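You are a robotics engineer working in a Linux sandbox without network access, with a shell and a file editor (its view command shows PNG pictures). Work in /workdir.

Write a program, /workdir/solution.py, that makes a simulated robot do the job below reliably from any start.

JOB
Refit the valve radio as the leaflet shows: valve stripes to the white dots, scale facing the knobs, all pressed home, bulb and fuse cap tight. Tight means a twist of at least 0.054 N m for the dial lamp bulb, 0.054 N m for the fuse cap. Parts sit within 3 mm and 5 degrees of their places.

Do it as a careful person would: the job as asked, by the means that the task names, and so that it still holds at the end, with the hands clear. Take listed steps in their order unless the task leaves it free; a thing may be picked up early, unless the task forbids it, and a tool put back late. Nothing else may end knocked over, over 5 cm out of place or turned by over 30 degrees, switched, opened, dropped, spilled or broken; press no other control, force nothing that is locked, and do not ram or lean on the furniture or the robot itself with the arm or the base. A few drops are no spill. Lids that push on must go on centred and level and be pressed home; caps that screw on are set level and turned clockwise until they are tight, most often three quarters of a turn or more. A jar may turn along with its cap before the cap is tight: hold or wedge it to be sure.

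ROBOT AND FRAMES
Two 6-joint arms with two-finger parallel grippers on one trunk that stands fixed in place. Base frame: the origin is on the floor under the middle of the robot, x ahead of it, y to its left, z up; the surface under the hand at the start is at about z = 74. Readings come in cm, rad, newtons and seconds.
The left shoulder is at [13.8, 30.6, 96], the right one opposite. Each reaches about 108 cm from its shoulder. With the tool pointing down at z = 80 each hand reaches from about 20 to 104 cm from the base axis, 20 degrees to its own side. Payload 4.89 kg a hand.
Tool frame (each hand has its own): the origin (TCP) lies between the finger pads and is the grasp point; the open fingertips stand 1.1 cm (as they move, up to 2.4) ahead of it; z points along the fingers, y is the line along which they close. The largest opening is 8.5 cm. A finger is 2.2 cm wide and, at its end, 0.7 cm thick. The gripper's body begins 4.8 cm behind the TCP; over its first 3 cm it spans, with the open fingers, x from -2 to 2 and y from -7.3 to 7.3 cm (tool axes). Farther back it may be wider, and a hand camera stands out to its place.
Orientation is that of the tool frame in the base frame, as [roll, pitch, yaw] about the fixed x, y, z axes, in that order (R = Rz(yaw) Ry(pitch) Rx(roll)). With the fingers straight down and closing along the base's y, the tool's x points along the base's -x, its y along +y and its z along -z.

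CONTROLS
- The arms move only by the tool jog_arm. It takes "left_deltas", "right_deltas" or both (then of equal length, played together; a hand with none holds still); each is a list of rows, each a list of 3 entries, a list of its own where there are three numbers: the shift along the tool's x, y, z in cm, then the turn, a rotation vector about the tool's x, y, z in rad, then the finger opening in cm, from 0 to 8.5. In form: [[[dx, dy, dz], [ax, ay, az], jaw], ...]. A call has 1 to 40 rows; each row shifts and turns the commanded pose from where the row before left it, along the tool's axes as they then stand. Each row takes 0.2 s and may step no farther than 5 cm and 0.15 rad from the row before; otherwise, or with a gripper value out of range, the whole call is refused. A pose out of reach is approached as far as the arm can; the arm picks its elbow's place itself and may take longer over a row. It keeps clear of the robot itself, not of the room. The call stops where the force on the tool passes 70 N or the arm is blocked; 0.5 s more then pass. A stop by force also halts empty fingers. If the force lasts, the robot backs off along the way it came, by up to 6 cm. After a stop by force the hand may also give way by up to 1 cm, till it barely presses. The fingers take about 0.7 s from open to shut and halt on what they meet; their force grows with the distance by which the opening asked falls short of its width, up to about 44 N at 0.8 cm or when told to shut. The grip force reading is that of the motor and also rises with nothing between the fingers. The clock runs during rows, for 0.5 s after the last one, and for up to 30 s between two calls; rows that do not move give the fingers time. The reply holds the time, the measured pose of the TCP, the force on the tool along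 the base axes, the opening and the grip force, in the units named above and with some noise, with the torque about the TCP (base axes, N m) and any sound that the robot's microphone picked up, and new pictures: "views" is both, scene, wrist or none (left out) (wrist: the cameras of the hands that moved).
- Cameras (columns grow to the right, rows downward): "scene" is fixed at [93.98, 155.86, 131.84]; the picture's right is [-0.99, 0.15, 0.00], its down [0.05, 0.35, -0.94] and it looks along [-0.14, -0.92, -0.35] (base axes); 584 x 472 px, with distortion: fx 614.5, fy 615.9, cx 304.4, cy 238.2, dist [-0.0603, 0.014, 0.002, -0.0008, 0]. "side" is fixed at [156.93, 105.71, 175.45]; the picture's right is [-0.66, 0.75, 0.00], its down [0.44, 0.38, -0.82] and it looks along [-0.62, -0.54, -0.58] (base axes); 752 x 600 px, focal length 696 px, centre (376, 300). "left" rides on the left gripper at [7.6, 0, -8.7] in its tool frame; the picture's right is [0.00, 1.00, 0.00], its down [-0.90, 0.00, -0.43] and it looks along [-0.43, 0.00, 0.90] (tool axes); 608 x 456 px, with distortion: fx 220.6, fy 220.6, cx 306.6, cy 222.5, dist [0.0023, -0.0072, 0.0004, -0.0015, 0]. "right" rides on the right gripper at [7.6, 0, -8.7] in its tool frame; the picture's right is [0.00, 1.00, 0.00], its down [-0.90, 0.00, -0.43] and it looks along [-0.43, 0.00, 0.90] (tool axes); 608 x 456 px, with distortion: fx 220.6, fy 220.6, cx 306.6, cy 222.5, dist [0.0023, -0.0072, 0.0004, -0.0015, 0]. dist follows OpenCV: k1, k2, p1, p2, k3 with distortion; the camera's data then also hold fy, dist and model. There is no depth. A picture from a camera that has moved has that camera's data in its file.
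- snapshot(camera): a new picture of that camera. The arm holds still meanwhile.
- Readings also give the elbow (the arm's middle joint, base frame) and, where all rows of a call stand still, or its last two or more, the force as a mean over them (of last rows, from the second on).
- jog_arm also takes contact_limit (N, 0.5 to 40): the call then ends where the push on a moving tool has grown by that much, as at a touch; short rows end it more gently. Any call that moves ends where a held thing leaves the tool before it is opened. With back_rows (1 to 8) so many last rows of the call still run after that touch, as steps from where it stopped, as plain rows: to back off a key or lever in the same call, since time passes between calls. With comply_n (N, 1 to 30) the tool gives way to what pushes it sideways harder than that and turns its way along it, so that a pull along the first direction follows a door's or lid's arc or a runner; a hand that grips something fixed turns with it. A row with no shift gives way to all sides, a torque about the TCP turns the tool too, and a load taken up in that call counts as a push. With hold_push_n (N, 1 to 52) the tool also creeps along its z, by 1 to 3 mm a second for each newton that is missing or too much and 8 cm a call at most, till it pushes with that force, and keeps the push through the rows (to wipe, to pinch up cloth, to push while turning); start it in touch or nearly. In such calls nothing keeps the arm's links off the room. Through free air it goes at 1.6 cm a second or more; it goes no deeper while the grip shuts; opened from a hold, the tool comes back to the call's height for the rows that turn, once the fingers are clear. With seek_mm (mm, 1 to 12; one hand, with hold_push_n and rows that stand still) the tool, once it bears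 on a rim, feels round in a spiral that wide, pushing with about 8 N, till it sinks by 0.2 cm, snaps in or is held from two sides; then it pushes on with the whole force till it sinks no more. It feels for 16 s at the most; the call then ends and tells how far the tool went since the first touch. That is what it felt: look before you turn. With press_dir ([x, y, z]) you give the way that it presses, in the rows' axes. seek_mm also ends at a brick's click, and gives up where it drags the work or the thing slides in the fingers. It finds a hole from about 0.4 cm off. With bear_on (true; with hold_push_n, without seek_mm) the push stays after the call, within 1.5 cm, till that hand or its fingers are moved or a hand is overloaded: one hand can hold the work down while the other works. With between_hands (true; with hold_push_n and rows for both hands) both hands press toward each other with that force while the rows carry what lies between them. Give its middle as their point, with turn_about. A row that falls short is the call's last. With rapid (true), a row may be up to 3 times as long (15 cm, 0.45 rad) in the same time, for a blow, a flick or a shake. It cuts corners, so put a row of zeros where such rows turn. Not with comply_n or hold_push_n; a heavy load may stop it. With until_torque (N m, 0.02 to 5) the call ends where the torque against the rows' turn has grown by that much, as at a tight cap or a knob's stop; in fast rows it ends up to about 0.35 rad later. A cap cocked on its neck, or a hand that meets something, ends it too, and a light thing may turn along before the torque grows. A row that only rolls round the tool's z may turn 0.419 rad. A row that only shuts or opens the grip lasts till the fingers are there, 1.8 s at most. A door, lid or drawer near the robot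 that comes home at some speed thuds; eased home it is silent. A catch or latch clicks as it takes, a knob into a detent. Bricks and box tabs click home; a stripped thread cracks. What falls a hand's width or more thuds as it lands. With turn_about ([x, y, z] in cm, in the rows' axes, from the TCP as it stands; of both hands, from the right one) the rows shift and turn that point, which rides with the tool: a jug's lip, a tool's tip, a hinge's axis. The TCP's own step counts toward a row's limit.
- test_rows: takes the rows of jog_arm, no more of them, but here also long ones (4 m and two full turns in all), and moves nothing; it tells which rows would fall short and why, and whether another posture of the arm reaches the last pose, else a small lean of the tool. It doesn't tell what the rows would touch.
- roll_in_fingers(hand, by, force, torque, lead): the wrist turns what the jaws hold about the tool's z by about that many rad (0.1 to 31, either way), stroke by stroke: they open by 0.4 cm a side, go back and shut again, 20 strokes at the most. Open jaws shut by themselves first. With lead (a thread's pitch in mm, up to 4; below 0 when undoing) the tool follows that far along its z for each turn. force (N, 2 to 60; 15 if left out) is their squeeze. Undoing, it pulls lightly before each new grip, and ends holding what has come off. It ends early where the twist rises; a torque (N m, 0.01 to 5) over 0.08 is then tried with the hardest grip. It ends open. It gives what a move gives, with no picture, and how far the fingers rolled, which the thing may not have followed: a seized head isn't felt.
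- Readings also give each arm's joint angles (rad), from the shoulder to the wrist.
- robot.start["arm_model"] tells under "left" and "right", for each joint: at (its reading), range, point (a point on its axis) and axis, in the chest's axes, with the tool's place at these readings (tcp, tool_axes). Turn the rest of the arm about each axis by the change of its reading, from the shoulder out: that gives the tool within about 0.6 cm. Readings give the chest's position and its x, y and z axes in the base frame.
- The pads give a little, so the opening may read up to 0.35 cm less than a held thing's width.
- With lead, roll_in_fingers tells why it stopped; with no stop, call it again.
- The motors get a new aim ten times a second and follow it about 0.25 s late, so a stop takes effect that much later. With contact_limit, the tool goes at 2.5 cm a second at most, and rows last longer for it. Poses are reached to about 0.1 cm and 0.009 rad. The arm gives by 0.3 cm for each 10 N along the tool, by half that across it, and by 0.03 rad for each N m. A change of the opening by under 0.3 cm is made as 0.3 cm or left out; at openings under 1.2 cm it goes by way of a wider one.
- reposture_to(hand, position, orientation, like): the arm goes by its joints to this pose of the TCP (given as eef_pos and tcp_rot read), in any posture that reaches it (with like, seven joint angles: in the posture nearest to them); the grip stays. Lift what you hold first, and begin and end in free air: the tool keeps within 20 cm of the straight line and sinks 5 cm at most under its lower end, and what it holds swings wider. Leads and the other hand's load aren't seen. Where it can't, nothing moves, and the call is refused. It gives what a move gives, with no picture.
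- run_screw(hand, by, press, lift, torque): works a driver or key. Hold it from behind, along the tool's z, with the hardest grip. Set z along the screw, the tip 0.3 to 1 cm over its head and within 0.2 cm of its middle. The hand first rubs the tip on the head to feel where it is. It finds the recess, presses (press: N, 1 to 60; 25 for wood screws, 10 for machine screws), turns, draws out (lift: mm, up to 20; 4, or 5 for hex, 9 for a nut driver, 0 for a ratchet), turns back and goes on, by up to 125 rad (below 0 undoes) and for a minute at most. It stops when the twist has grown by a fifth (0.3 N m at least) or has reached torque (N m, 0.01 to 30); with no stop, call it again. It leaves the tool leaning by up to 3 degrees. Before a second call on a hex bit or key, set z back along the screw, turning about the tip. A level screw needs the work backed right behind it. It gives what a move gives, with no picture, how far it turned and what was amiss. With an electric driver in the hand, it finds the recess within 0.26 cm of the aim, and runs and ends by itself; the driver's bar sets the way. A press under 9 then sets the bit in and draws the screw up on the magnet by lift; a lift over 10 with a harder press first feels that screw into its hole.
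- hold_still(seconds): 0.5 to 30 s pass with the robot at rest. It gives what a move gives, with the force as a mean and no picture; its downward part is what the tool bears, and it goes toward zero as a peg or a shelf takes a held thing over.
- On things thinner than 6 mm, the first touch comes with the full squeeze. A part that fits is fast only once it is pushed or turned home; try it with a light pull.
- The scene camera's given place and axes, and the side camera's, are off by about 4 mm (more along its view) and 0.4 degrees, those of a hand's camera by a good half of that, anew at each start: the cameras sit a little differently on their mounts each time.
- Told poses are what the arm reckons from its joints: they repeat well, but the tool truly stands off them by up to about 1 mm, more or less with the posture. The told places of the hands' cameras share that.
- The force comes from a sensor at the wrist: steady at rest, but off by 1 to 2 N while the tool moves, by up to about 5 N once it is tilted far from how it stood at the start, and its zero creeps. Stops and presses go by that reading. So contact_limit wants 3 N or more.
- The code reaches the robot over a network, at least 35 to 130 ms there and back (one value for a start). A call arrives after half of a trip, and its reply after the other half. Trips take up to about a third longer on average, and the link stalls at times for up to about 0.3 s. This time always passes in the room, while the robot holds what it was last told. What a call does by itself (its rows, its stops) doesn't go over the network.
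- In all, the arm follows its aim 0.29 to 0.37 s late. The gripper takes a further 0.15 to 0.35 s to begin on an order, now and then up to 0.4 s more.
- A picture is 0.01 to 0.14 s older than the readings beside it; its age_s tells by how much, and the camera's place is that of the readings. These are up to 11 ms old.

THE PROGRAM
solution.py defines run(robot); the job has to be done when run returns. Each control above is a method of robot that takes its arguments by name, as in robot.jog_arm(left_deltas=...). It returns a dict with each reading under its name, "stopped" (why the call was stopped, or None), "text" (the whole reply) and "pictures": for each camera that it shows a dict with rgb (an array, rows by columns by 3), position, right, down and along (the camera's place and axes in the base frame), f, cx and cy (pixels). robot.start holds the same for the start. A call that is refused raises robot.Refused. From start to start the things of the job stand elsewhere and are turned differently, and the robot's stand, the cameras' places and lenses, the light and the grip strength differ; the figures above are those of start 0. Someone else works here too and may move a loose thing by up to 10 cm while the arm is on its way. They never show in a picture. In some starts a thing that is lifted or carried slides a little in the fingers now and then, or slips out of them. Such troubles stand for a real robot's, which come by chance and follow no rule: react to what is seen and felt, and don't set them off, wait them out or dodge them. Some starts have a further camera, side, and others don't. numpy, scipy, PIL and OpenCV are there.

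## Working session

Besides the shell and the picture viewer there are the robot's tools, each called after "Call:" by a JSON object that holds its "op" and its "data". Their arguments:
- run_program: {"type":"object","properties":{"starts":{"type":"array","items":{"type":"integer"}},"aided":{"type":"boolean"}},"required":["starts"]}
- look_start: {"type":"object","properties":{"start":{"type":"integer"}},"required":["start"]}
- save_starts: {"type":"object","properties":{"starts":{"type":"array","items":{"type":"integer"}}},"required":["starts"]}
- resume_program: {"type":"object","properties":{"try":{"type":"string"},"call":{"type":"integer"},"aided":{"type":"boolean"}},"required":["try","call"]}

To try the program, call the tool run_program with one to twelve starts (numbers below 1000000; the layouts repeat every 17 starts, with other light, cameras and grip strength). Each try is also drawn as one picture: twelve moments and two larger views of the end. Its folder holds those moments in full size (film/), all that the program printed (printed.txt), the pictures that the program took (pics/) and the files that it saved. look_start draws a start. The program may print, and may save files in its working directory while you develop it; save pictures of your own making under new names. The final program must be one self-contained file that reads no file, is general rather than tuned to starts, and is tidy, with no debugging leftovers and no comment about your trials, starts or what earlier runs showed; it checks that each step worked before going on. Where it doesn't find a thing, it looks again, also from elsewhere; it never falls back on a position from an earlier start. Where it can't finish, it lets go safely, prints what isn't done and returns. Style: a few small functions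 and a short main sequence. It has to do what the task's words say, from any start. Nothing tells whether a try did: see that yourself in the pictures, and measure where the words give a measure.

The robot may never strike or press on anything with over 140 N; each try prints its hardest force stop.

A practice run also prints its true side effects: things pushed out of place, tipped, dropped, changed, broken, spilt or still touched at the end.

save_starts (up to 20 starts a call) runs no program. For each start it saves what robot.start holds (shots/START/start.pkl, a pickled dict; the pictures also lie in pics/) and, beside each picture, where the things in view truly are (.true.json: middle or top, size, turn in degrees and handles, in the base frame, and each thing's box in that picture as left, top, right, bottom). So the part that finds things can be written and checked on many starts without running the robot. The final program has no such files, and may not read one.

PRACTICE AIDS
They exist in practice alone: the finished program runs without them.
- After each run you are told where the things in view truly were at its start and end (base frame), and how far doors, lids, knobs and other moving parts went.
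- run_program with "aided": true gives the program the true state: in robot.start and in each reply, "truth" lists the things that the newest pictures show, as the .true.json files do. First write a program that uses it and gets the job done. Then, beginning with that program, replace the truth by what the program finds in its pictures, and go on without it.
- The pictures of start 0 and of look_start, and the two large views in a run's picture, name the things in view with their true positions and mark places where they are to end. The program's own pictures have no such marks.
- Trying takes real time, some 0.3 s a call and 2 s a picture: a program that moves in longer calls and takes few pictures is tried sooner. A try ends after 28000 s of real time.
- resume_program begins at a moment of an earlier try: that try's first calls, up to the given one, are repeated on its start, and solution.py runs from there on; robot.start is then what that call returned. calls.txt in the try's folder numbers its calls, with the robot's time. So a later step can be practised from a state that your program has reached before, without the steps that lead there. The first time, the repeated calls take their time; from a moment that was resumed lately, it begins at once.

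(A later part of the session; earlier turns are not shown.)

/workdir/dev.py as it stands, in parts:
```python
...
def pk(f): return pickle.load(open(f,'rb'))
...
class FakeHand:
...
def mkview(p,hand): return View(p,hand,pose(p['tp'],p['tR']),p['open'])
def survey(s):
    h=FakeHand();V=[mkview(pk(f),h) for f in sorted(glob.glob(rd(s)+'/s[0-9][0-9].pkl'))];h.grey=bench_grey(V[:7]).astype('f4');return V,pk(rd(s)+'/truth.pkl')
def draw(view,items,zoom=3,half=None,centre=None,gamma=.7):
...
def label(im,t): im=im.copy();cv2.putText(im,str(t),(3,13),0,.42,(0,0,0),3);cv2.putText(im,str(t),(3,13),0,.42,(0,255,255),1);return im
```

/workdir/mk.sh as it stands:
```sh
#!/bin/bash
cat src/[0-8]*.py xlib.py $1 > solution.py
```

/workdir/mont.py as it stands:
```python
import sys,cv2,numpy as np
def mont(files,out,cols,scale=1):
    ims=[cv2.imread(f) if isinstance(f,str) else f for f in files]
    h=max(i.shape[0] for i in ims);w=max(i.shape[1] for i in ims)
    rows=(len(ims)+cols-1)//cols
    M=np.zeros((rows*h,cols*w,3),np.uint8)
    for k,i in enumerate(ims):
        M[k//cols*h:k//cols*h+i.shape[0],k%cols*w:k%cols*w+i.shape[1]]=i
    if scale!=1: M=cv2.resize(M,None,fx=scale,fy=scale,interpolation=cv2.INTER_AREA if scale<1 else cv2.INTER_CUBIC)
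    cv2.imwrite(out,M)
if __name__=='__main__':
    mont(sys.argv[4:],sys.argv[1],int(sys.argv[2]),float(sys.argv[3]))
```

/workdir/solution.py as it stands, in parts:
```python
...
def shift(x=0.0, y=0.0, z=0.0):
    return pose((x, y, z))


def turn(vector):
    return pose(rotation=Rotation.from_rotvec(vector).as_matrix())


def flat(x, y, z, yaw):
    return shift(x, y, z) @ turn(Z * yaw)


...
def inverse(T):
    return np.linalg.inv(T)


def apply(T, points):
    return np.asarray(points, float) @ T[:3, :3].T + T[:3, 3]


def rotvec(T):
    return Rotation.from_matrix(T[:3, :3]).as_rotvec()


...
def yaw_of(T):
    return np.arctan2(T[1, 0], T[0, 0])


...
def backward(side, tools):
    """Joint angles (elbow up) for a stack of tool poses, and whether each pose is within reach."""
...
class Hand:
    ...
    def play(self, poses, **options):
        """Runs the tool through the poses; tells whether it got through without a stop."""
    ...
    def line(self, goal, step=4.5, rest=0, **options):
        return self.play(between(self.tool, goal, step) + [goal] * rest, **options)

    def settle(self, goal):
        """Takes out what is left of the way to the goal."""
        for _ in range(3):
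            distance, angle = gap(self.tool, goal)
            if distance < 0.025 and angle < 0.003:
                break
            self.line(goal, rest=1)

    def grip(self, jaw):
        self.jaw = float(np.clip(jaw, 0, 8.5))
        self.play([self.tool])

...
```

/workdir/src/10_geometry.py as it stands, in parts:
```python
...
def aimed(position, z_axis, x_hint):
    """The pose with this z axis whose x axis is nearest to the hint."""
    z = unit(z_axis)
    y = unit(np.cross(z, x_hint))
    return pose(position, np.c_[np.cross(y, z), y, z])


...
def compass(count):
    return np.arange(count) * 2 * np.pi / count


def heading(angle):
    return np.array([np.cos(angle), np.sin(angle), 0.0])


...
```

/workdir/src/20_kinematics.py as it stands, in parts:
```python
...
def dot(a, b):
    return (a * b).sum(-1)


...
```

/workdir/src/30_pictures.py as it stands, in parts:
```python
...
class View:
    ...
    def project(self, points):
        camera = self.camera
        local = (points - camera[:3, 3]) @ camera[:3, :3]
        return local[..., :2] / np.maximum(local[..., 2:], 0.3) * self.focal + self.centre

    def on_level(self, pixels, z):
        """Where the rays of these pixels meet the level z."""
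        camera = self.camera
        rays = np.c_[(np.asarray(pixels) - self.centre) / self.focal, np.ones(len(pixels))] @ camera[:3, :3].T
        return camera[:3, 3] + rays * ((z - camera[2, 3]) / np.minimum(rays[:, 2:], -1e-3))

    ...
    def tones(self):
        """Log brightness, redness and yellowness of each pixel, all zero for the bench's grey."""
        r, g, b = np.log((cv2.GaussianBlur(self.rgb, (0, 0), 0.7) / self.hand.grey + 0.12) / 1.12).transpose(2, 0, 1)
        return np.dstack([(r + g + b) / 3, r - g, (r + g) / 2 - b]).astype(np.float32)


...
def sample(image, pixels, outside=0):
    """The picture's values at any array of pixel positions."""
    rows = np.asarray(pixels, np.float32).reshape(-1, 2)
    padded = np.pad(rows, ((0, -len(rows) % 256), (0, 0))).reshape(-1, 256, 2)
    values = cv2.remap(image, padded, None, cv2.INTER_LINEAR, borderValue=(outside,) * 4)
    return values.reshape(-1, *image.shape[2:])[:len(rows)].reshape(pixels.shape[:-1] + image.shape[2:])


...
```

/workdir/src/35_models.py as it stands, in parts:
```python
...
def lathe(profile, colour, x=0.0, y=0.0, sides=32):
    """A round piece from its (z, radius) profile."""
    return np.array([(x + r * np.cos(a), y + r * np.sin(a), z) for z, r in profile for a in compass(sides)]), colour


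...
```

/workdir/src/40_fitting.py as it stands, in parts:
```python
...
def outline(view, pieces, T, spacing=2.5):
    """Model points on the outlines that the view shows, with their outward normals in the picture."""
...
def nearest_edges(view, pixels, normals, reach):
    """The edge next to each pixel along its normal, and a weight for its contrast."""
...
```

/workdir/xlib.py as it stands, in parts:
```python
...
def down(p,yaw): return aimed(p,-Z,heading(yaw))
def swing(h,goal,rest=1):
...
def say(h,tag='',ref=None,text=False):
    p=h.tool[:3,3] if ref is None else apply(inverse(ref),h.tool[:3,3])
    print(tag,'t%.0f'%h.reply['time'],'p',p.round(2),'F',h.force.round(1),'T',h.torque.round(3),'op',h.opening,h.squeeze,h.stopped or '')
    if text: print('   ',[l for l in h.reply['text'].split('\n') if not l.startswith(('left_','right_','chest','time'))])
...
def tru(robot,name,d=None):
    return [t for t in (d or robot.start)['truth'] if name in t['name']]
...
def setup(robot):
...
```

View /workdir/v/a.png

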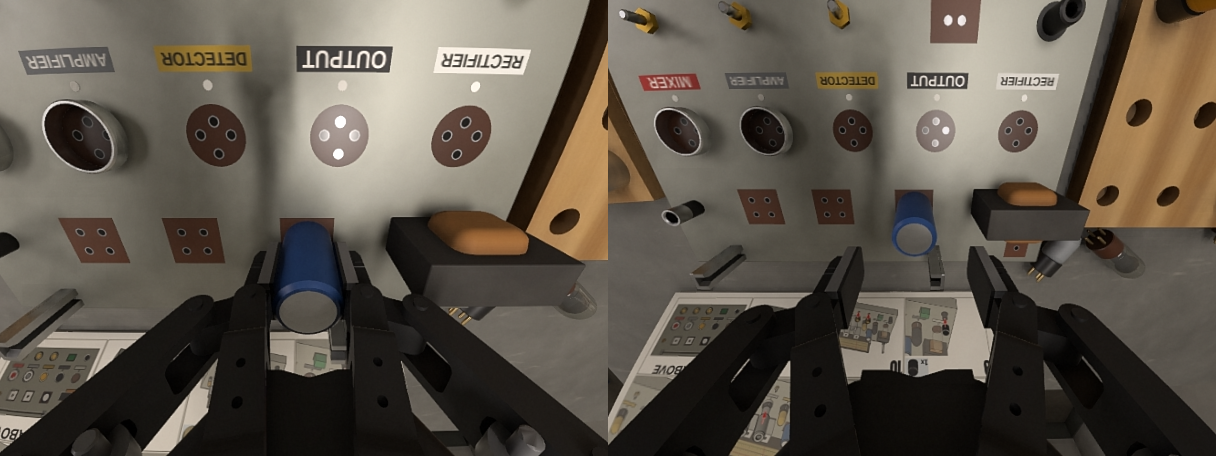

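```bash
cd /workdir
cat >> xlib.py <<'EOF'
def extra(h): return [l for l in h.reply['text'].split('\n') if not l.startswith(('left_','right_','chest','time','left j','right j'))]
def look_truth(h,name,tag=None):
    d=h.robot.snapshot(camera=h.name)
    P=d['pictures'][h.name];P['tp'],P['tR'],P['hand'],P['open']=h.tool[:3,3],h.tool[:3,:3],h.name,h.opening
    P['truth']=d.get('truth')
    if tag: pickle.dump(P,open(f'{tag}.pkl','wb'));cv2.imwrite(f'{tag}.png',P['rgb'][:,:,::-1])
    return [t for t in d['truth'] if name in t['name']]
def okyaw(h,p,yaws):
    J,ok=backward(h.side,np.array([down(p,y) for y in yaws]))
    return yaws[int(np.argmin(abs(J[:,5])+100*~ok))]
def pick(h,g,jaw,tag,up=12,squeeze=0):
    h.jaw=jaw;swing(h,shift(0,0,up)@g,1);h.line(shift(0,0,4)@g,rest=1);look_truth(h,'',tag+'0');h.line(g,step=2,rest=1);h.settle(g)
    h.grip(squeeze);say(h,tag+' grip');h.line(shift(0,0,up)@g,step=2,rest=1);say(h,tag+' lifted');look_truth(h,'',tag+'1')
def seek(h,g,deck,tag,push=25,mm=3,up=10):
    swing(h,shift(0,0,up)@g,0);h.line(shift(0,0,.3)@g,step=2,rest=1);h.settle(shift(0,0,.3)@g);look_truth(h,'',tag+'2')
    say(h,tag+' hover',deck)
    h.play([h.tool]*5,hold_push_n=push,seek_mm=mm);say(h,tag+' seek',deck);print('   ',extra(h))
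def release(h,deck,tag,name,jaw=5,up=10):
    h.grip(jaw);h.line(shift(0,0,up)@h.tool,rest=1)
    for t in look_truth(h,name,tag+'3'): print('   TRUE',t['name'],apply(inverse(deck),t['centre']).round(2),t['size'],'yaw',round(t['yaw']-np.degrees(yaw_of(deck))),'tilt',t['tilt'])
EOF
cat > ex3.py <<'EOF'
def run(robot):
    h,deck=setup(robot)
    dy=yaw_of(deck);front=dy-np.pi/2
    D=lambda x,y,z,yaw:down(apply(deck,(x,y,z)),yaw)
    sc=tru(robot,'scale')[0];tray=flat(*sc['centre'][:2],76.2,np.radians(sc['yaw']+90));ty=yaw_of(tray)
    four=[ty+k*np.pi/2 for k in range(4)]
    g=down(apply(tray,(-8,-3,14)),okyaw(h,tray[:3,3],four));swing(h,g,1)
    T=look_truth(h,'','tray')
    for t in T: print(t['name'],apply(inverse(tray),t['centre']).round(2),t['size'],t['foot_top_z'],{k:v for k,v in t.items() if k not in('name','centre','size','foot_top_z','box')})
    get=lambda n:[t for t in T if n in t['name']]
    side=okyaw(h,tray[:3,3],[ty,ty+np.pi])
    # bulb
    t=get('bulb')[0];top=t['foot_top_z'][1];L=top-t['foot_top_z'][0]
    pick(h,down([*t['centre'][:2],top+1.0],side),3,'bulb')
    y=okyaw(h,apply(deck,(15,5,5)),[dy+k*np.pi/2 for k in range(4)])
    g=D(15,5.2,2.1+L+1.0,y)
    swing(h,shift(0,0,10)@g,0);h.line(shift(0,0,.5)@g,step=2,rest=1);h.settle(shift(0,0,.5)@g);look_truth(h,'','bulb2')
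    h.line(shift(0,0,-1.5)@g,step=.1,contact_limit=4);say(h,'bulb touch',deck)
    for k in range(8):
        a=h.tool
        h.play([h.tool@turn(Z*.2*i) for i in range(1,9)],hold_push_n=4,until_torque=.07);say(h,'bulb turn %.2f'%rotvec(inverse(a)@h.tool)[2],deck);print('   ',extra(h))
        if h.stopped:break
        h.grip(2.5);h.line(h.tool@turn(Z*-1.6));h.grip(0)
    release(h,deck,'bulb','bulb',3)
    # fuse
    t=get('fuse')[0] if 'cap' not in get('fuse')[0]['name'] else get('fuse')[1];top=t['foot_top_z'][1];L=3.2
    pick(h,down([*t['centre'][:2],top+1.2],side),2.5,'fuse')
    y=okyaw(h,apply(deck,(-14,-8,5)),[dy+k*np.pi/2 for k in range(4)])
    g=D(-14,-8,2.0+L+1.2,y)
    swing(h,shift(0,0,10)@g,0);h.line(shift(0,0,.5)@g,step=2,rest=1);h.settle(shift(0,0,.5)@g);look_truth(h,'','fuse2')
    h.line(shift(0,0,-3)@g,step=.1,contact_limit=4);say(h,'fuse touch',deck)
    release(h,deck,'fuse','fuse',2.5)
    # cap
    t=get('fuse cap')[0];top=t['foot_top_z'][1];L=top-t['foot_top_z'][0]
    pick(h,down([*t['centre'][:2],top+.3],side),4,'fcap')
    g=D(-14,-8,2.0+L+.3,y)
    swing(h,shift(0,0,10)@g,0);h.line(shift(0,0,1.5)@g,step=2,rest=1);h.settle(shift(0,0,1.5)@g);look_truth(h,'','fcap2')
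    h.line(shift(0,0,-2)@g,step=.1,contact_limit=4);say(h,'fcap touch',deck)
    for k in range(8):
        a=h.tool
        h.play([h.tool@turn(Z*.2*i) for i in range(1,9)],hold_push_n=4,until_torque=.07);say(h,'fcap turn %.2f'%rotvec(inverse(a)@h.tool)[2],deck);print('   ',extra(h))
        if h.stopped:break
        h.grip(3.2);h.line(h.tool@turn(Z*-1.6));h.grip(0)
    release(h,deck,'fcap','fuse',4)
    # knob
    t=get('knob')[0]
    pick(h,down([*t['centre'][:2],78.7],side),4.4,'knob')
    y=okyaw(h,apply(deck,(0,-8,5)),[dy,dy+np.pi])
    seek(h,D(6.5,-8.2,1.4+2.5,y),deck,'knob')
    release(h,deck,'knob','knob')
    # can
    t=tru(robot,'screening')[0]
    pick(h,down([*t['centre'][:2],82],side),6,'can')
    seek(h,D(13,-1.3,.9+5.8,y),deck,'can')
    release(h,deck,'can','screening',6)
    # scale
    sy=np.radians(sc['yaw'])
    pick(h,down([*sc['centre'][:2],85.5],sy),2.5,'scale',14)
    print('TR',look_truth(h,'scale'))
    seek(h,D(3,10,4.3+9.3,dy+np.pi if 0 else dy),deck,'scale',up=3)
    release(h,deck,'scale','scale',3,5)
EOF
./mk.sh ex3.py
```

```text
(no output)
```

Call:
{"op": "run_program", "data": {"starts": [2], "aided": true}}

```text
start 2: the program crashed; ended at 20 s after 9 calls; force stops 0; side effects: none; picture: runs/009_start2/film.png
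truly, at the start (base frame, cm): radio chassis middle [73.4, 28.5, 78.8], turned -135.0 degrees; mains fuse middle [40.5, 15.7, 76.4], turned -140.0 degrees; tuning scale middle [38.9, 7.9, 81.2], turned 130.0 degrees; rectifier valve middle [98.3, 46.7, 79.6], turned -45.0 degrees; output valve middle [68.8, 56.1, 75.5], turned -23.0 degrees; detector valve middle [72.5, 50.3, 75.4], turned 98.0 degrees; amplifier valve middle [88.8, 71.7, 75.4], turned -156.0 degrees; mixer valve middle [95.2, 36.7, 75.4], turned 144.0 degrees; square coil can middle [92.1, 61.7, 78.5], turned -45.0 degrees; square coil can middle [77.9, 67.6, 75.5], turned 109.0 degrees; smoothing capacitor middle [108.1, 46.1, 75.5], turned -3.0 degrees; voltage plug middle [69.7, 44.3, 75.0], turned -61.0 degrees; telescopic aerial middle [102.7, 51.1, 80.1], turned -45.0 degrees; round screening can middle [55.0, 6.3, 79.5], turned -140.0 degrees; round screening can middle [50.2, 2.3, 79.5], turned -140.0 degrees; control knob middle [51.0, 10.8, 77.1], turned -140.0 degrees
truly, at the end (base frame, cm): radio chassis middle [73.4, 28.5, 78.8], turned -135.0 degrees; mains fuse middle [40.5, 15.7, 76.4], turned -140.0 degrees; tuning scale middle [38.9, 7.9, 81.2], turned 130.0 degrees; rectifier valve middle [98.3, 46.7, 79.6], turned -45.0 degrees; output valve middle [68.8, 56.1, 75.5], turned -23.0 degrees; detector valve middle [72.5, 50.3, 75.4], turned 98.0 degrees; amplifier valve middle [88.8, 71.7, 75.4], turned -156.0 degrees; mixer valve middle [95.2, 36.7, 75.4], turned 144.0 degrees; square coil can middle [92.1, 61.7, 78.5], turned -45.0 degrees; square coil can middle [77.9, 67.6, 75.5], turned 109.0 degrees; smoothing capacitor middle [108.1, 46.1, 75.5], turned -3.0 degrees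; voltage plug middle [69.7, 44.3, 75.0], turned -61.0 degrees; telescopic aerial middle [102.7, 51.1, 80.1], turned -45.0 degrees; round screening can middle [55.0, 6.3, 79.5], turned -140.0 degrees; round screening can middle [50.2, 2.3, 79.5], turned -140.0 degrees; control knob middle [51.0, 10.8, 77.1], turned -140.0 degrees
calib [-0.063 -0.036  0.001 -0.041  0.018  0.249 -0.005 -0.001 -0.001] 0.9469128678592037
deck [73.337 28.464 78.6  ] -134.9621973512576 {'name': 'radio chassis', 'centre': [73.4, 28.5, 78.8], 'size': [35.0, 22.5, 9.6], 'yaw': -135.0, 'tilt': 0, 'foot_top_z': [74.0, 83.6]}
radio chassis [-39.67   6.4    2.6 ] [35.0, 22.5, 9.6] [74.0, 83.6] {'yaw': -135.0, 'tilt': 0}
mains fuse [-6.24 -4.95  0.2 ] [0.6, 0.6, 3.2] [74.8, 78.0] {'yaw': -140.0, 'tilt': 0}
tuning scale [0. 0. 5.] [19.8, 0.4, 10.0] [76.2, 86.2] {'yaw': 130.0, 'tilt': 0}
rectifier valve [-70.44   8.46   3.4 ] [3.0, 3.0, 9.1] [75.1, 84.2] {'yaw': -45.0, 'tilt': 0}
output valve [-53.89 -17.7   -0.7 ] [3.0, 3.0, 8.5] [74.0, 77.0] {'yaw': -23.0, 'tilt': 90}
detector valve [-52.99 -10.88  -0.8 ] [2.9, 2.9, 7.3] [73.8, 77.1] {'yaw': 98.0, 'tilt': 92}
amplifier valve [-79.24 -16.8   -0.8 ] [2.9, 2.9, 7.3] [73.6, 77.2] {'yaw': -156.0, 'tilt': 92}
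mixer valve [-61.64  14.13  -0.8 ] [2.9, 2.9, 7.3] [73.8, 77.1] {'yaw': 144.0, 'tilt': 92}
square coil can [-75.34  -7.02   2.3 ] [3.0, 3.0, 6.9] [75.1, 82.0] {'yaw': -45.0, 'tilt': 0}
square coil can [-68.25 -20.66  -0.7 ] [3.0, 3.0, 6.9] [74.0, 77.0] {'yaw': 109.0, 'tilt': 90}
smoothing capacitor [-77.56  15.22  -0.7 ] [3.1, 3.1, 7.1] [74.0, 77.1] {'yaw': -3.0, 'tilt': 90}
voltage plug [-46.99  -8.09  -1.2 ] [2.0, 2.8, 3.5] [74.0, 76.0] {'yaw': -61.0, 'tilt': 90}
telescopic aerial [-76.64   7.92   3.9 ] [1.6, 1.6, 10.1] [75.1, 85.2] {'yaw': -45.0, 'tilt': 0}
round screening can [-11.3   11.57   3.3 ] [4.0, 4.0, 6.7] [76.2, 82.9] {'yaw': -140.0, 'tilt': 0}
round screening can [-5.06 11.55  3.3 ] [4.0, 4.0, 6.7] [76.2, 82.9] {'yaw': -140.0, 'tilt': 0}
control knob [-11.13   5.56   0.9 ] [3.0, 3.0, 1.8] [76.2, 78.0] {'yaw': -140.0, 'tilt': 0}
Traceback (most recent call last):
  File "solution.py", line 476, in run
    t=get('bulb')[0];top=t['foot_top_z'][1];L=top-t['foot_top_z'][0]
      ~~~~~~~~~~~^^^
IndexError: list index out of range
```

```bash
cd /workdir && python mont.py v/a.png 1 2 runs/009_start2/tray.png; python - <<'EOF'
import glob
from mont import mont
f=sorted(glob.glob('runs/003_start0/s*.png'));print(len(f))
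mont(f,'v/b.png',5,.5)
EOF
```

```text
31
```

View /workdir/v/a.png

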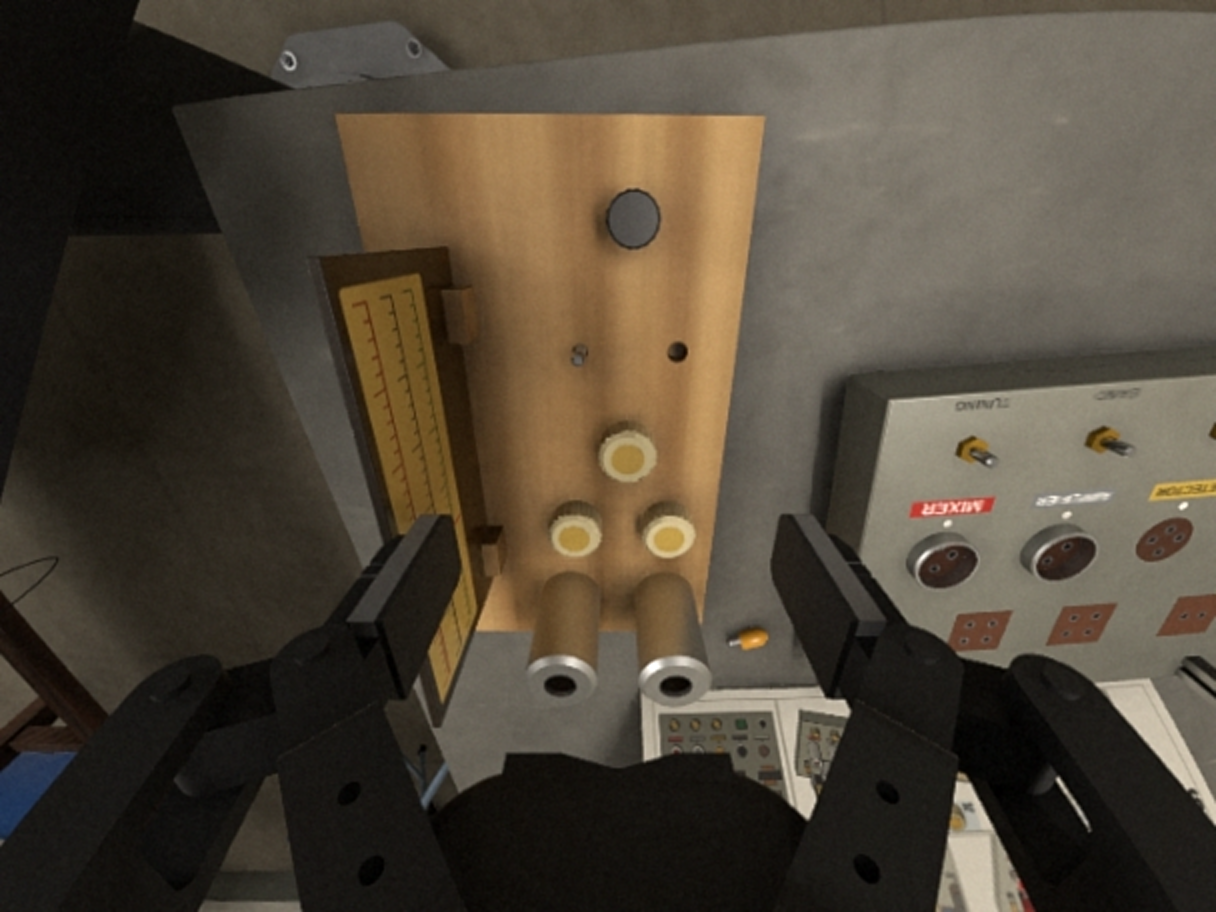

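```bash
cd /workdir && python - <<'EOF'
from dev import *
ims=[]
for s in range(17):
    V,T=survey(s);sc=[t for t in T if 'scale' in t['name']][0];tray=flat(*sc['centre'][:2],76.2,np.radians(sc['yaw']+90))
    ims.append(label(draw(V[7],[],2,50,apply(tray,(-8.5,-7,0))),s))
mont(ims,'v/a.png',6)
EOF
```

```text
(no output)
```

View /workdir/v/a.png

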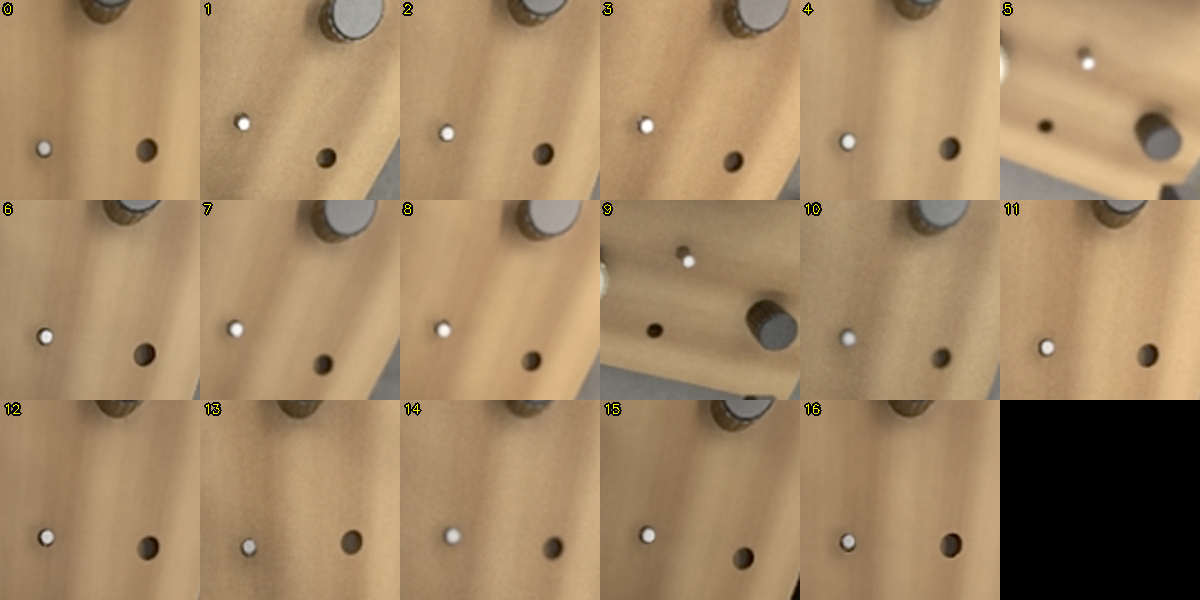

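```bash
cd /workdir; python - <<'EOF'
from dev import *
h=FakeHand()
ims=[]
for f in ['runs/007_start12/cap0.pkl','runs/007_start12/cap3.pkl','runs/007_start12/cap4.pkl','runs/008_start12/cal0.pkl','runs/008_start12/cal1.pkl','runs/008_start12/cal2.pkl']:
    v=mkview(pk(f),h);t=v.tones();m=((t[...,1]>.38)&(t[...,2]>1.0)&(t[...,0]>0)).astype('u1')
    n,l,st,c=cv2.connectedComponentsWithStats(m)
    for i in range(1,n):
        if 40<st[i,4]<1500:
            p=v.on_level([c[i]],74.65)[0]
            if np.linalg.norm(p[:2]-[65,44])<6:
                print(f,p,st[i,4]);ims.append(draw(v,[],6,30,p))
mont(ims,'v/a.png',3)
EOF
```

```text
Traceback (most recent call last):
  File "<stdin>", line 12, in <module>
  File "/workdir/mont.py", line 4, in mont
    h=max(i.shape[0] for i in ims);w=max(i.shape[1] for i in ims)
ValueError: max() iterable argument is empty
```

View /workdir/v/a.png

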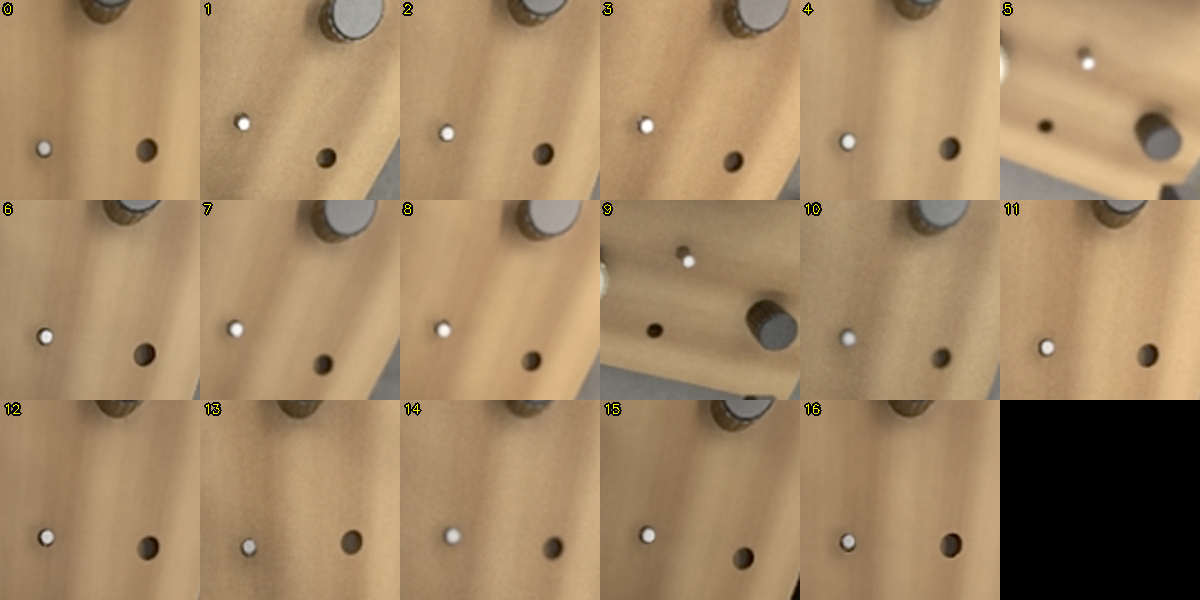

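```bash
cd /workdir && python - <<'EOF'
from dev import *
h=FakeHand()
v=mkview(pk('runs/007_start12/cap3.pkl'),h);p=v.on_level([[80,106]],74.65)[0];print(p)
ims=[]
for f in ['runs/007_start12/cap0.pkl','runs/007_start12/cap3.pkl','runs/007_start12/cap4.pkl','runs/008_start12/cal0.pkl','runs/008_start12/cal1.pkl','runs/008_start12/cal2.pkl']:
    v=mkview(pk(f),h);ims.append(draw(v,[],6,30,p));print(v.project(p),sample(v.tones(),v.project(p)[None]))
v=mkview(pk('runs/007_start12/cap3.pkl'),h);print(v.on_level([[66,95],[94,119]],74.65))
mont(ims,'v/a.png',3)
EOF
```

```text
[64.643 46.289 74.65 ]
[ -5.35  100.632] [[0. 0. 0.]]
[ 79.984 105.971] [[-0.066  0.293  0.948]]
[ 32.118 195.13 ] [[0.069 0.263 0.675]]
[166.469  46.966] [[0.162 0.288 0.914]]
[460.77   73.812] [[0.166 0.264 0.809]]
[367.605 291.819] [[0.124 0.273 0.844]]
[[63.213 46.293 74.65 ]
 [66.21  46.089 74.65 ]]
```

View /workdir/v/a.png

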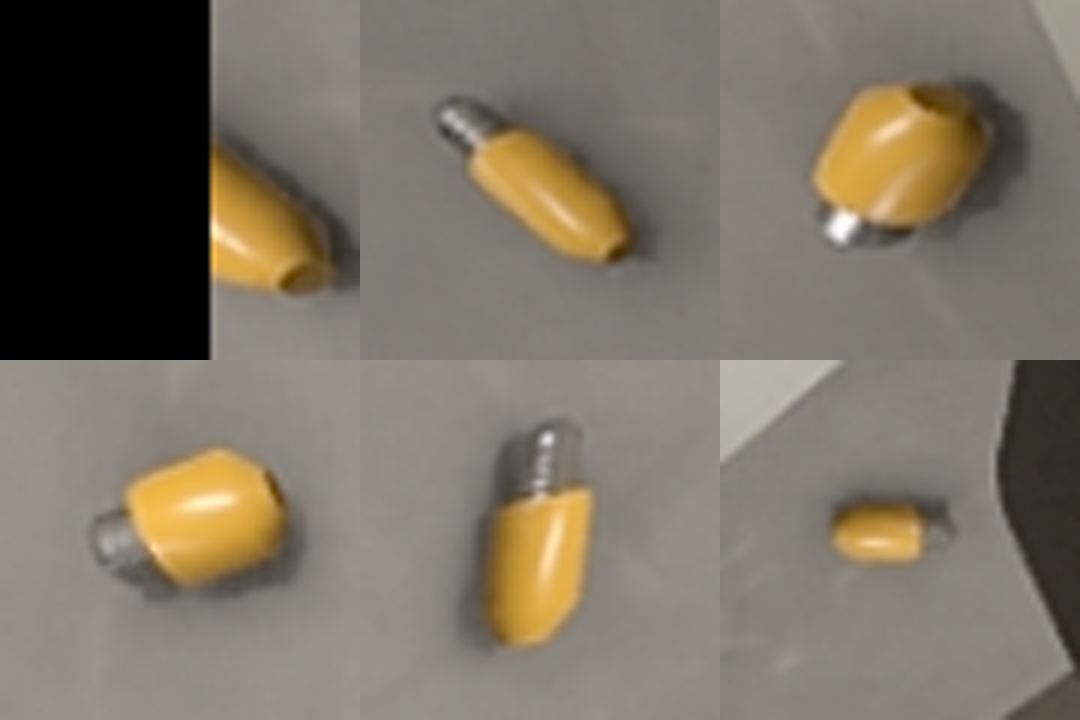

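```bash
cd /workdir && cat >> dev.py <<'EOF'
def lying(x,y,z,yaw,roll=0,dip=0):
    "yaw: direction from foot to top"
    return shift(x,y,z)@turn(Z*yaw)@turn(Y*(np.pi/2-dip))@turn(Z*roll)
def fit_shape(cases,make,shape,sslack,reaches=(4,3,2,2,1.5)):
    """cases: list of (views, place(n)->T, slack). shared shape params; same vertex topology. returns shape, ns"""
    shape=np.array(shape,float);s0=shape.copy();ns=[np.zeros(len(c[2])) for c in cases];m=len(shape)
    for reach in reaches:
        H=np.diag(1/np.array(sslack,float)**2);g=(shape-s0)/np.array(sslack,float)**2;store=[]
        for ci,(views,place,slack) in enumerate(cases):
            # barycentric trick: append derivative columns to vertices
            P0=make(shape);D=[make(shape+1e-3*e) for e in np.eye(m)]
            rows=[];ms=[];ws=[]
            for v in views:
                T=place(ns[ci]);pts,nr=outline(v,P0,T)
                if not len(pts):continue
                allv=np.concatenate([p[0] for p in P0]);dv=np.array([(np.concatenate([p[0] for p in d])-allv)/1e-3 for d in D])
                # find segment for each point
                segs=[];o=0
                for vs,c in P0:
                    r=cv2.convexHull(v.project(apply(T,vs)).astype('f4'),returnPoints=False)[:,0]+o;segs+=list(zip(r,np.roll(r,-1)));o+=len(vs)
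                segs=np.array(segs);A=allv[segs[:,0]];B=allv[segs[:,1]]-A
                t=np.clip(((pts[:,None]-A)*B).sum(2)/((B*B).sum(1)+1e-12),0,1);k=np.linalg.norm(A+t[...,None]*B-pts[:,None],axis=2).argmin(1);t=t[np.arange(len(k)),k][:,None]
                dp=dv[:,segs[k,0]]*(1-t)+dv[:,segs[k,1]]*t
                px=v.project(apply(T,pts));e,w=nearest_edges(v,px,nr,reach);mi=dot(px-e,nr)
                J=[dot(v.project(apply(T,pts+1e-3*d))-px,nr)/1e-3 for d in dp]+[dot(v.project(apply(place(ns[ci]+1e-4*u),pts))-px,nr)/1e-4 for u in np.eye(len(slack))]
                rows.append(np.array(J).T);ms.append(mi);ws.append(w/(1+(mi/(.3*reach))**2))
            if not rows: store.append(None);continue
            J=np.concatenate(rows);mi=np.concatenate(ms);w=np.concatenate(ws);HH=J.T*w@J;gg=J.T*w@mi
            pr=1/np.array(slack,float)**2;Hn=np.linalg.inv(HH[m:,m:]+np.diag(pr));gn=gg[m:]+pr*ns[ci]
            H=H+HH[:m,:m]-HH[:m,m:]@Hn@HH[m:,:m];g=g+gg[:m]-HH[:m,m:]@Hn@gn;store.append((Hn,gn,HH[m:,:m]))
        ds=-np.linalg.solve(H,g);shape=shape+ds
        for ci,st in enumerate(store):
            if st: ns[ci]=ns[ci]-st[0]@(st[1]+st[2]@ds)
    return shape,ns
EOF
python - <<'EOF'
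from dev import *
h=FakeHand();h.mount=shift(-.05,.1,.11)@turn([-.003,.003,.002])
V=[mkview(pk(f),h) for f in ['runs/008_start12/cap6.pkl','runs/008_start12/cap5.pkl','runs/008_start12/cal0.pkl','runs/008_start12/cal1.pkl','runs/008_start12/cal2.pkl','runs/007_start12/cap3.pkl']]
make=lambda s:[lathe([(0,s[0]-.1),(.1,s[0]),(s[1],s[0])],'s'),lathe([(s[1],s[2]),(s[3],s[4]),(s[5],s[6])],'o')]
place=lambda n:lying(63.2+n[0],46.3+n[1],74.65+n[2],-.07+n[3],0,n[4])
s,ns=fit_shape([(V,place,(1,1,.2,.3,.1))],make,[.42,1,.65,2.4,.7,3,.3],[.3]*7,(6,5,4,4,3,3,2,2,2,2))
print(s,ns)
mont([draw(v,[(make(s),place(ns[0]))],6,30,(64.6,46.3,74.65)) for v in V],'v/a.png',3)
EOF
```

```text
[0.312 0.955 0.564 2.412 0.644 2.865 0.242] [array([ 0.207,  0.144,  0.017, -0.072,  0.049])]
```

View /workdir/v/a.png

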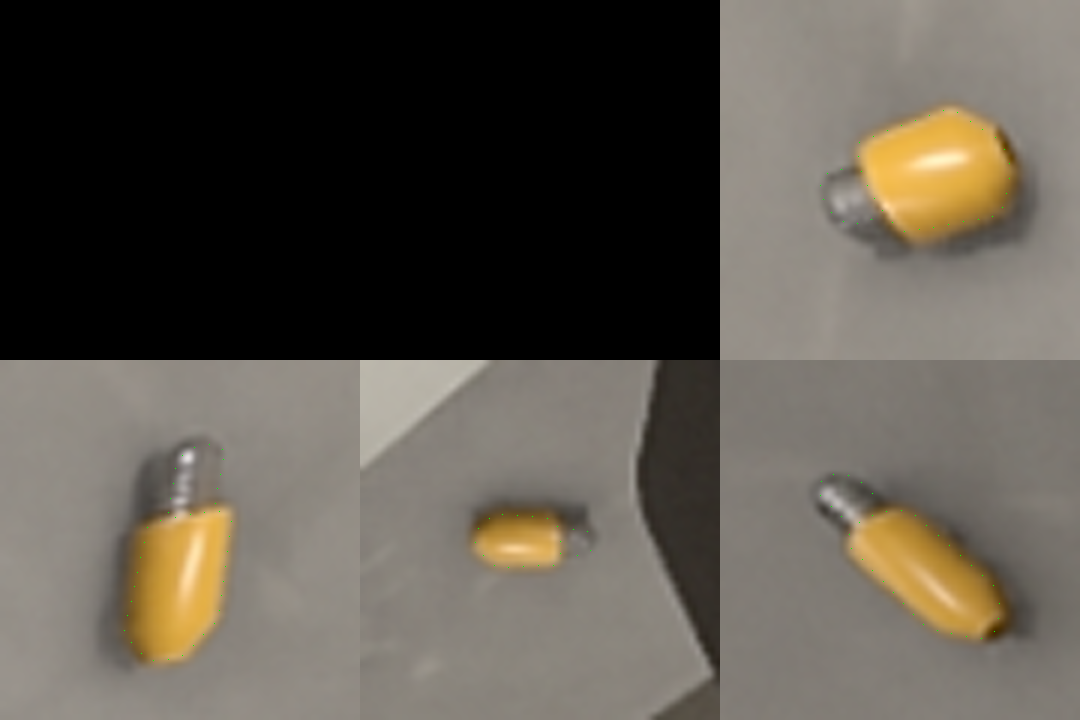

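```bash
cd /workdir && cat > ex3.py <<'EOF'
def screw(h,deck,tag,jaw):
    for k in range(8):
        a=h.tool
        h.play([h.tool@turn(Z*.2*i) for i in range(1,9)],hold_push_n=4,until_torque=.07);say(h,tag+' turn %.2f'%rotvec(inverse(a)@h.tool)[2],deck);print('   ',extra(h))
        if h.stopped:break
        h.grip(jaw);h.line(h.tool@turn(Z*-1.6));h.grip(0)
def run(robot):
    h,deck=setup(robot)
    dy=yaw_of(deck);front=dy-np.pi/2
    D=lambda x,y,z,yaw:down(apply(deck,(x,y,z)),yaw)
    sc=tru(robot,'scale')[0];tray=flat(*sc['centre'][:2],76.2,np.radians(sc['yaw']+90));ty=yaw_of(tray)
    side=okyaw(h,tray[:3,3],[ty,ty+np.pi])
    # bulb
    B=shift(63.41,46.44,74.62)@turn(Z*-.142)@turn(Y*(np.pi/2-.03));a=-B[:3,2];t=np.radians(45)
    z=-Z*np.cos(t)+a*np.sin(t);g=aimed(apply(B,(0,0,1.9))-z*1.6,z,Z);g=shift(0,0,.75)@g;g=shift(*(a*.0))@g
    g=aimed(apply(B,(0,0,1.9))+Z*1.95-a*1.2,z,Z)
    h.jaw=3;swing(h,shift(0,0,10)@g,1);h.line(shift(0,0,3)@g,rest=1);look_truth(h,'','bulb0');h.line(g,step=1,rest=1);h.settle(g);say(h,'pre')
    h.grip(0);say(h,'grip');hold=inverse(h.tool)@B;h.line(shift(0,0,14)@g,step=2,rest=1);look_truth(h,'','bulb1')
    goals=[deck@flat(15,5.2,2.06,y)@inverse(hold) for y in compass(12)]
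    g=max(goals,key=lambda G:-G[:3,2]@heading(dy-.5));print(backward(h.side,np.array([g])))
    swing(h,shift(0,0,8)@g,0);h.line(shift(0,0,.5)@g,step=2,rest=1);h.settle(shift(0,0,.5)@g);look_truth(h,'','bulb2')
    h.line(shift(0,0,-1.5)@g,step=.1,contact_limit=4);say(h,'bulb touch',deck);print(apply(inverse(deck),(h.tool@hold)[:3,3]));look_truth(h,'','bulb2b')
    h.grip(3);h.line(h.tool@shift(0,0,-6),rest=1);look_truth(h,'','bulb2c')
    y=okyaw(h,apply(deck,(15,5,5)),[dy+k*np.pi/2 for k in range(4)])
    g=D(15,5.2,2.06+2.9+.3,y-.8);swing(h,shift(0,0,5)@g,1);look_truth(h,'','bulb2d');h.line(g,step=1,rest=1);h.settle(g);h.grip(0);say(h,'regrip',deck)
    screw(h,deck,'bulb',2.5)
    release(h,deck,'bulb','bulb',3)
    # fuse
    t=tru(robot,'mains fuse')[0];top=t['foot_top_z'][1];L=3.2
    pick(h,down([*t['centre'][:2],top+1.2],side),2.5,'fuse')
    y=okyaw(h,apply(deck,(-14,-8,5)),[dy+k*np.pi/2 for k in range(4)])
    g=D(-14,-8,2.0+L+1.2,y)
    swing(h,shift(0,0,10)@g,0);h.line(shift(0,0,.5)@g,step=2,rest=1);h.settle(shift(0,0,.5)@g);look_truth(h,'','fuse2')
    h.line(shift(0,0,-3)@g,step=.1,contact_limit=4);say(h,'fuse touch',deck)
    release(h,deck,'fuse','fuse',2.5)
    # cap
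    L=2.6;top=76.2+L
    pick(h,down(apply(tray,(-8.5,-10.8,L+.3)),side),4,'fcap')
    g=D(-14,-8,2.0+L+.3,y)
    swing(h,shift(0,0,10)@g,0);h.line(shift(0,0,1.5)@g,step=2,rest=1);h.settle(shift(0,0,1.5)@g);look_truth(h,'','fcap2')
    h.line(shift(0,0,-2)@g,step=.1,contact_limit=4);say(h,'fcap touch',deck)
    screw(h,deck,'fcap',3.2)
    release(h,deck,'fcap','fuse',4)
    # knob
    t=tru(robot,'knob')[0]
    pick(h,down([*t['centre'][:2],78.9],side),4.4,'knob')
    y=okyaw(h,apply(deck,(0,-8,5)),[dy,dy+np.pi])
    seek(h,D(6.5,-8.2,1.4+2.7,y),deck,'knob')
    release(h,deck,'knob','knob')
    # can
    t=tru(robot,'screening')[0]
    pick(h,down([*t['centre'][:2],82],side),6,'can')
    seek(h,D(13,-1.3,.9+5.8,y),deck,'can')
    release(h,deck,'can','screening',6)
    # scale
    sy=np.radians(sc['yaw'])
    pick(h,down([*sc['centre'][:2],85.5],sy),2.5,'scale',14)
    seek(h,D(3,10,4.3+9.3,dy),deck,'scale',up=3)
    release(h,deck,'scale','scale',3,5)
    # plug
    t=tru(robot,'plug')[0];py=np.radians(t['yaw'])
    pick(h,down([*t['centre'][:2],78.8],okyaw(h,t['centre'],[py,py+np.pi])),4.5,'plug')
    seek(h,D(-7.5,-8,78.8-75.1,front),deck,'plug')
    release(h,deck,'plug','plug',4)
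    # detector
    t=tru(robot,'detector')[0];py=np.radians(t['yaw'])
    for k in range(4):
        g=down([*t['centre'][:2],85],py+k*np.pi/2)
        if swing(h,g,1): look_truth(h,'',f'det_look{k}')
    pick(h,down([*t['centre'][:2],80.8],py),5,'det')
    seek(h,D(0,-1.3,80.8-75.1,front),deck,'det')
    release(h,deck,'det','detector',5)
EOF
./mk.sh ex3.py
```

```text
(no output)
```

Call:
{"op": "run_program", "data": {"starts": [12], "aided": true}}

```text
start 12: the program ran to its end; ended at 394 s after 227 calls; force stops 2, the hardest at 77 N; side effects: none; picture: runs/010_start12/film.png
truly, at the start (base frame, cm): radio chassis middle [73.4, 28.5, 78.8], turned -135.0 degrees; mains fuse middle [41.6, 16.6, 76.4], turned -132.0 degrees; tuning scale middle [41.2, 8.7, 81.2], turned 138.0 degrees; rectifier valve middle [102.2, 40.1, 75.5], turned -172.0 degrees; output valve middle [107.4, 53.1, 75.5], turned -45.0 degrees; detector valve middle [82.9, 52.8, 78.7], turned 164.0 degrees; amplifier valve middle [97.2, 34.7, 75.4], turned 26.0 degrees; mixer valve middle [72.3, 57.0, 75.4], turned -141.0 degrees; square coil can middle [73.3, 49.0, 75.5], turned 46.0 degrees; square coil can middle [76.7, 66.0, 75.5], turned -137.0 degrees; smoothing capacitor middle [87.7, 57.3, 78.6], turned -45.0 degrees; voltage plug middle [92.3, 61.6, 76.8], turned -72.0 degrees; telescopic aerial middle [102.7, 51.1, 80.1], turned -45.0 degrees; round screening can middle [57.4, 9.6, 79.5], turned -132.0 degrees; round screening can middle [53.2, 4.9, 79.5], turned -132.0 degrees; control knob middle [52.7, 13.4, 77.1], turned -132.0 degrees
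truly, at the end (base frame, cm): radio chassis middle [73.4, 28.5, 78.8], turned -135.0 degrees; tuning scale middle [78.9, 19.8, 85.9], turned -135.0 degrees; rectifier valve middle [102.2, 40.1, 75.5], turned -172.0 degrees; output valve middle [107.4, 53.1, 75.5], turned -45.0 degrees; detector valve middle [71.8, 29.6, 82.2], turned 135.0 degrees; amplifier valve middle [97.2, 34.7, 75.4], turned 26.0 degrees; mixer valve middle [72.3, 57.0, 75.4], turned -141.0 degrees; square coil can middle [73.3, 49.0, 75.5], turned 46.0 degrees; square coil can middle [76.7, 66.0, 75.5], turned -137.0 degrees; smoothing capacitor middle [87.6, 57.1, 78.6], turned -44.0 degrees; voltage plug middle [73.0, 39.5, 79.1], turned 135.0 degrees; telescopic aerial middle [102.7, 51.1, 80.1], turned -45.0 degrees; round screening can middle [63.3, 20.2, 82.0], turned -136.0 degrees; round screening can middle [53.2, 4.9, 79.5], turned -132.0 degrees; control knob middle [52.8, 13.4, 77.1], turned -132.0 degrees; control knob middle [49.1, 9.3, 77.1], turned -132.0 degrees
', 'stops so far: 2, the hardest at 77 N', 'stopped in row 5 (left hand): it sank and bears again, or is held from two sides; the commanded pose is now the measured one']
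   TRUE round screening can [13.02 -1.23  3.4 ] [4.0, 4.0, 6.7] yaw -1 tilt 0
   TRUE round screening can [30.98  2.46  0.9 ] [4.0, 4.0, 6.7] yaw 3 tilt 0
scale grip t293 p [41.16  8.66 85.55] F [ 0.7  0.  -0.3] T [0.   0.05 0.  ] op 0.4 40.6 
scale lifted t296 p [41.17  8.71 99.48] F [-0.1 -0.2 -1.9] T [ 0.02 -0.02 -0.03] op 0.4 39.6 
scale hover t304 p [ 2.94 10.01 13.96] F [ 0.4  0.3 -1.5] T [-0.07  0.05 -0.02] op 0.4 40.6 
scale seek t310 p [ 3.22 10.06 11.46] F [-0.4 -0.8  0.6] T [0.08 0.01 0.02] op 0.4 40.6 stopped in row 5 (left hand): it sank and bears again, or is held from two sides; the commanded pose is now the measured one
    ['the left tool went since the first touch: [-0.13, -0.16, -2.2]', 'stops so far: 2, the hardest at 77 N', 'stopped in row 5 (left hand): it sank and bears again, or is held from two sides; the commanded pose is now the measured one']
   TRUE tuning scale [ 2.26 10.08  7.3 ] [19.8, 0.4, 10.0] yaw 0 tilt 14
plug grip t325 p [92.26 61.62 78.76] F [ 0.2  0.4 -0.1] T [-0.05  0.03 -0.01] op 2.81 43.7 
plug lifted t327 p [92.29 61.64 90.77] F [ 0.4  0.7 -0.9] T [-0.14  0.04 -0.01] op 2.81 43.5 
plug hover t338 p [-7.45 -7.98  4.02] F [ 0.4  0.  -0.4] T [-0.05  0.06 -0.01] op 2.81 43.7 
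plug seek t342 p [-7.41 -7.96  2.36] F [-0.5  1.2  2.7] T [-0.15 -0.02 -0.01] op 2.81 44.2 stopped in row 5 (left hand): it sank and bears again, or is held from two sides; the commanded pose is now the measured one
    ['the left tool went since the first touch: [-0.01, -0.02, -0.89]', 'heard: snap', 'stops so far: 2, the hardest at 77 N', 'stopped in row 5 (left hand): it sank and bears again, or is held from two sides; the commanded pose is now the measured one']
   TRUE voltage plug [-7.48 -8.03  0.5 ] [2.0, 2.8, 3.5] yaw 270 tilt 0
det grip t375 p [82.89 52.8  80.81] F [ 0.5  0.5 -0.9] T [-0.08  0.06 -0.02] op 2.67 43.8 
det lifted t377 p [82.9  52.81 92.77] F [ 0.3  0.2 -1.3] T [-0.04  0.05 -0.03] op 2.67 43.5 
det hover t384 p [-0.01 -1.33  6.02] F [ 0.7  0.2 -0.8] T [-0.04  0.12 -0.03] op 2.67 44.6 
det seek t391 p [ 0.42 -1.98  5.65] F [-1.4 -2.   8.2] T [-0.12  0.12 -0.03] op 2.67 43.6 
    ['the left tool went since the first touch: [-0.72, 0.18, 0.01]', 'stops so far: 2, the hardest at 77 N']
   TRUE detector valve [ 0.36 -1.87  3.6 ] [2.9, 2.9, 7.3] yaw 270 tilt 0
```

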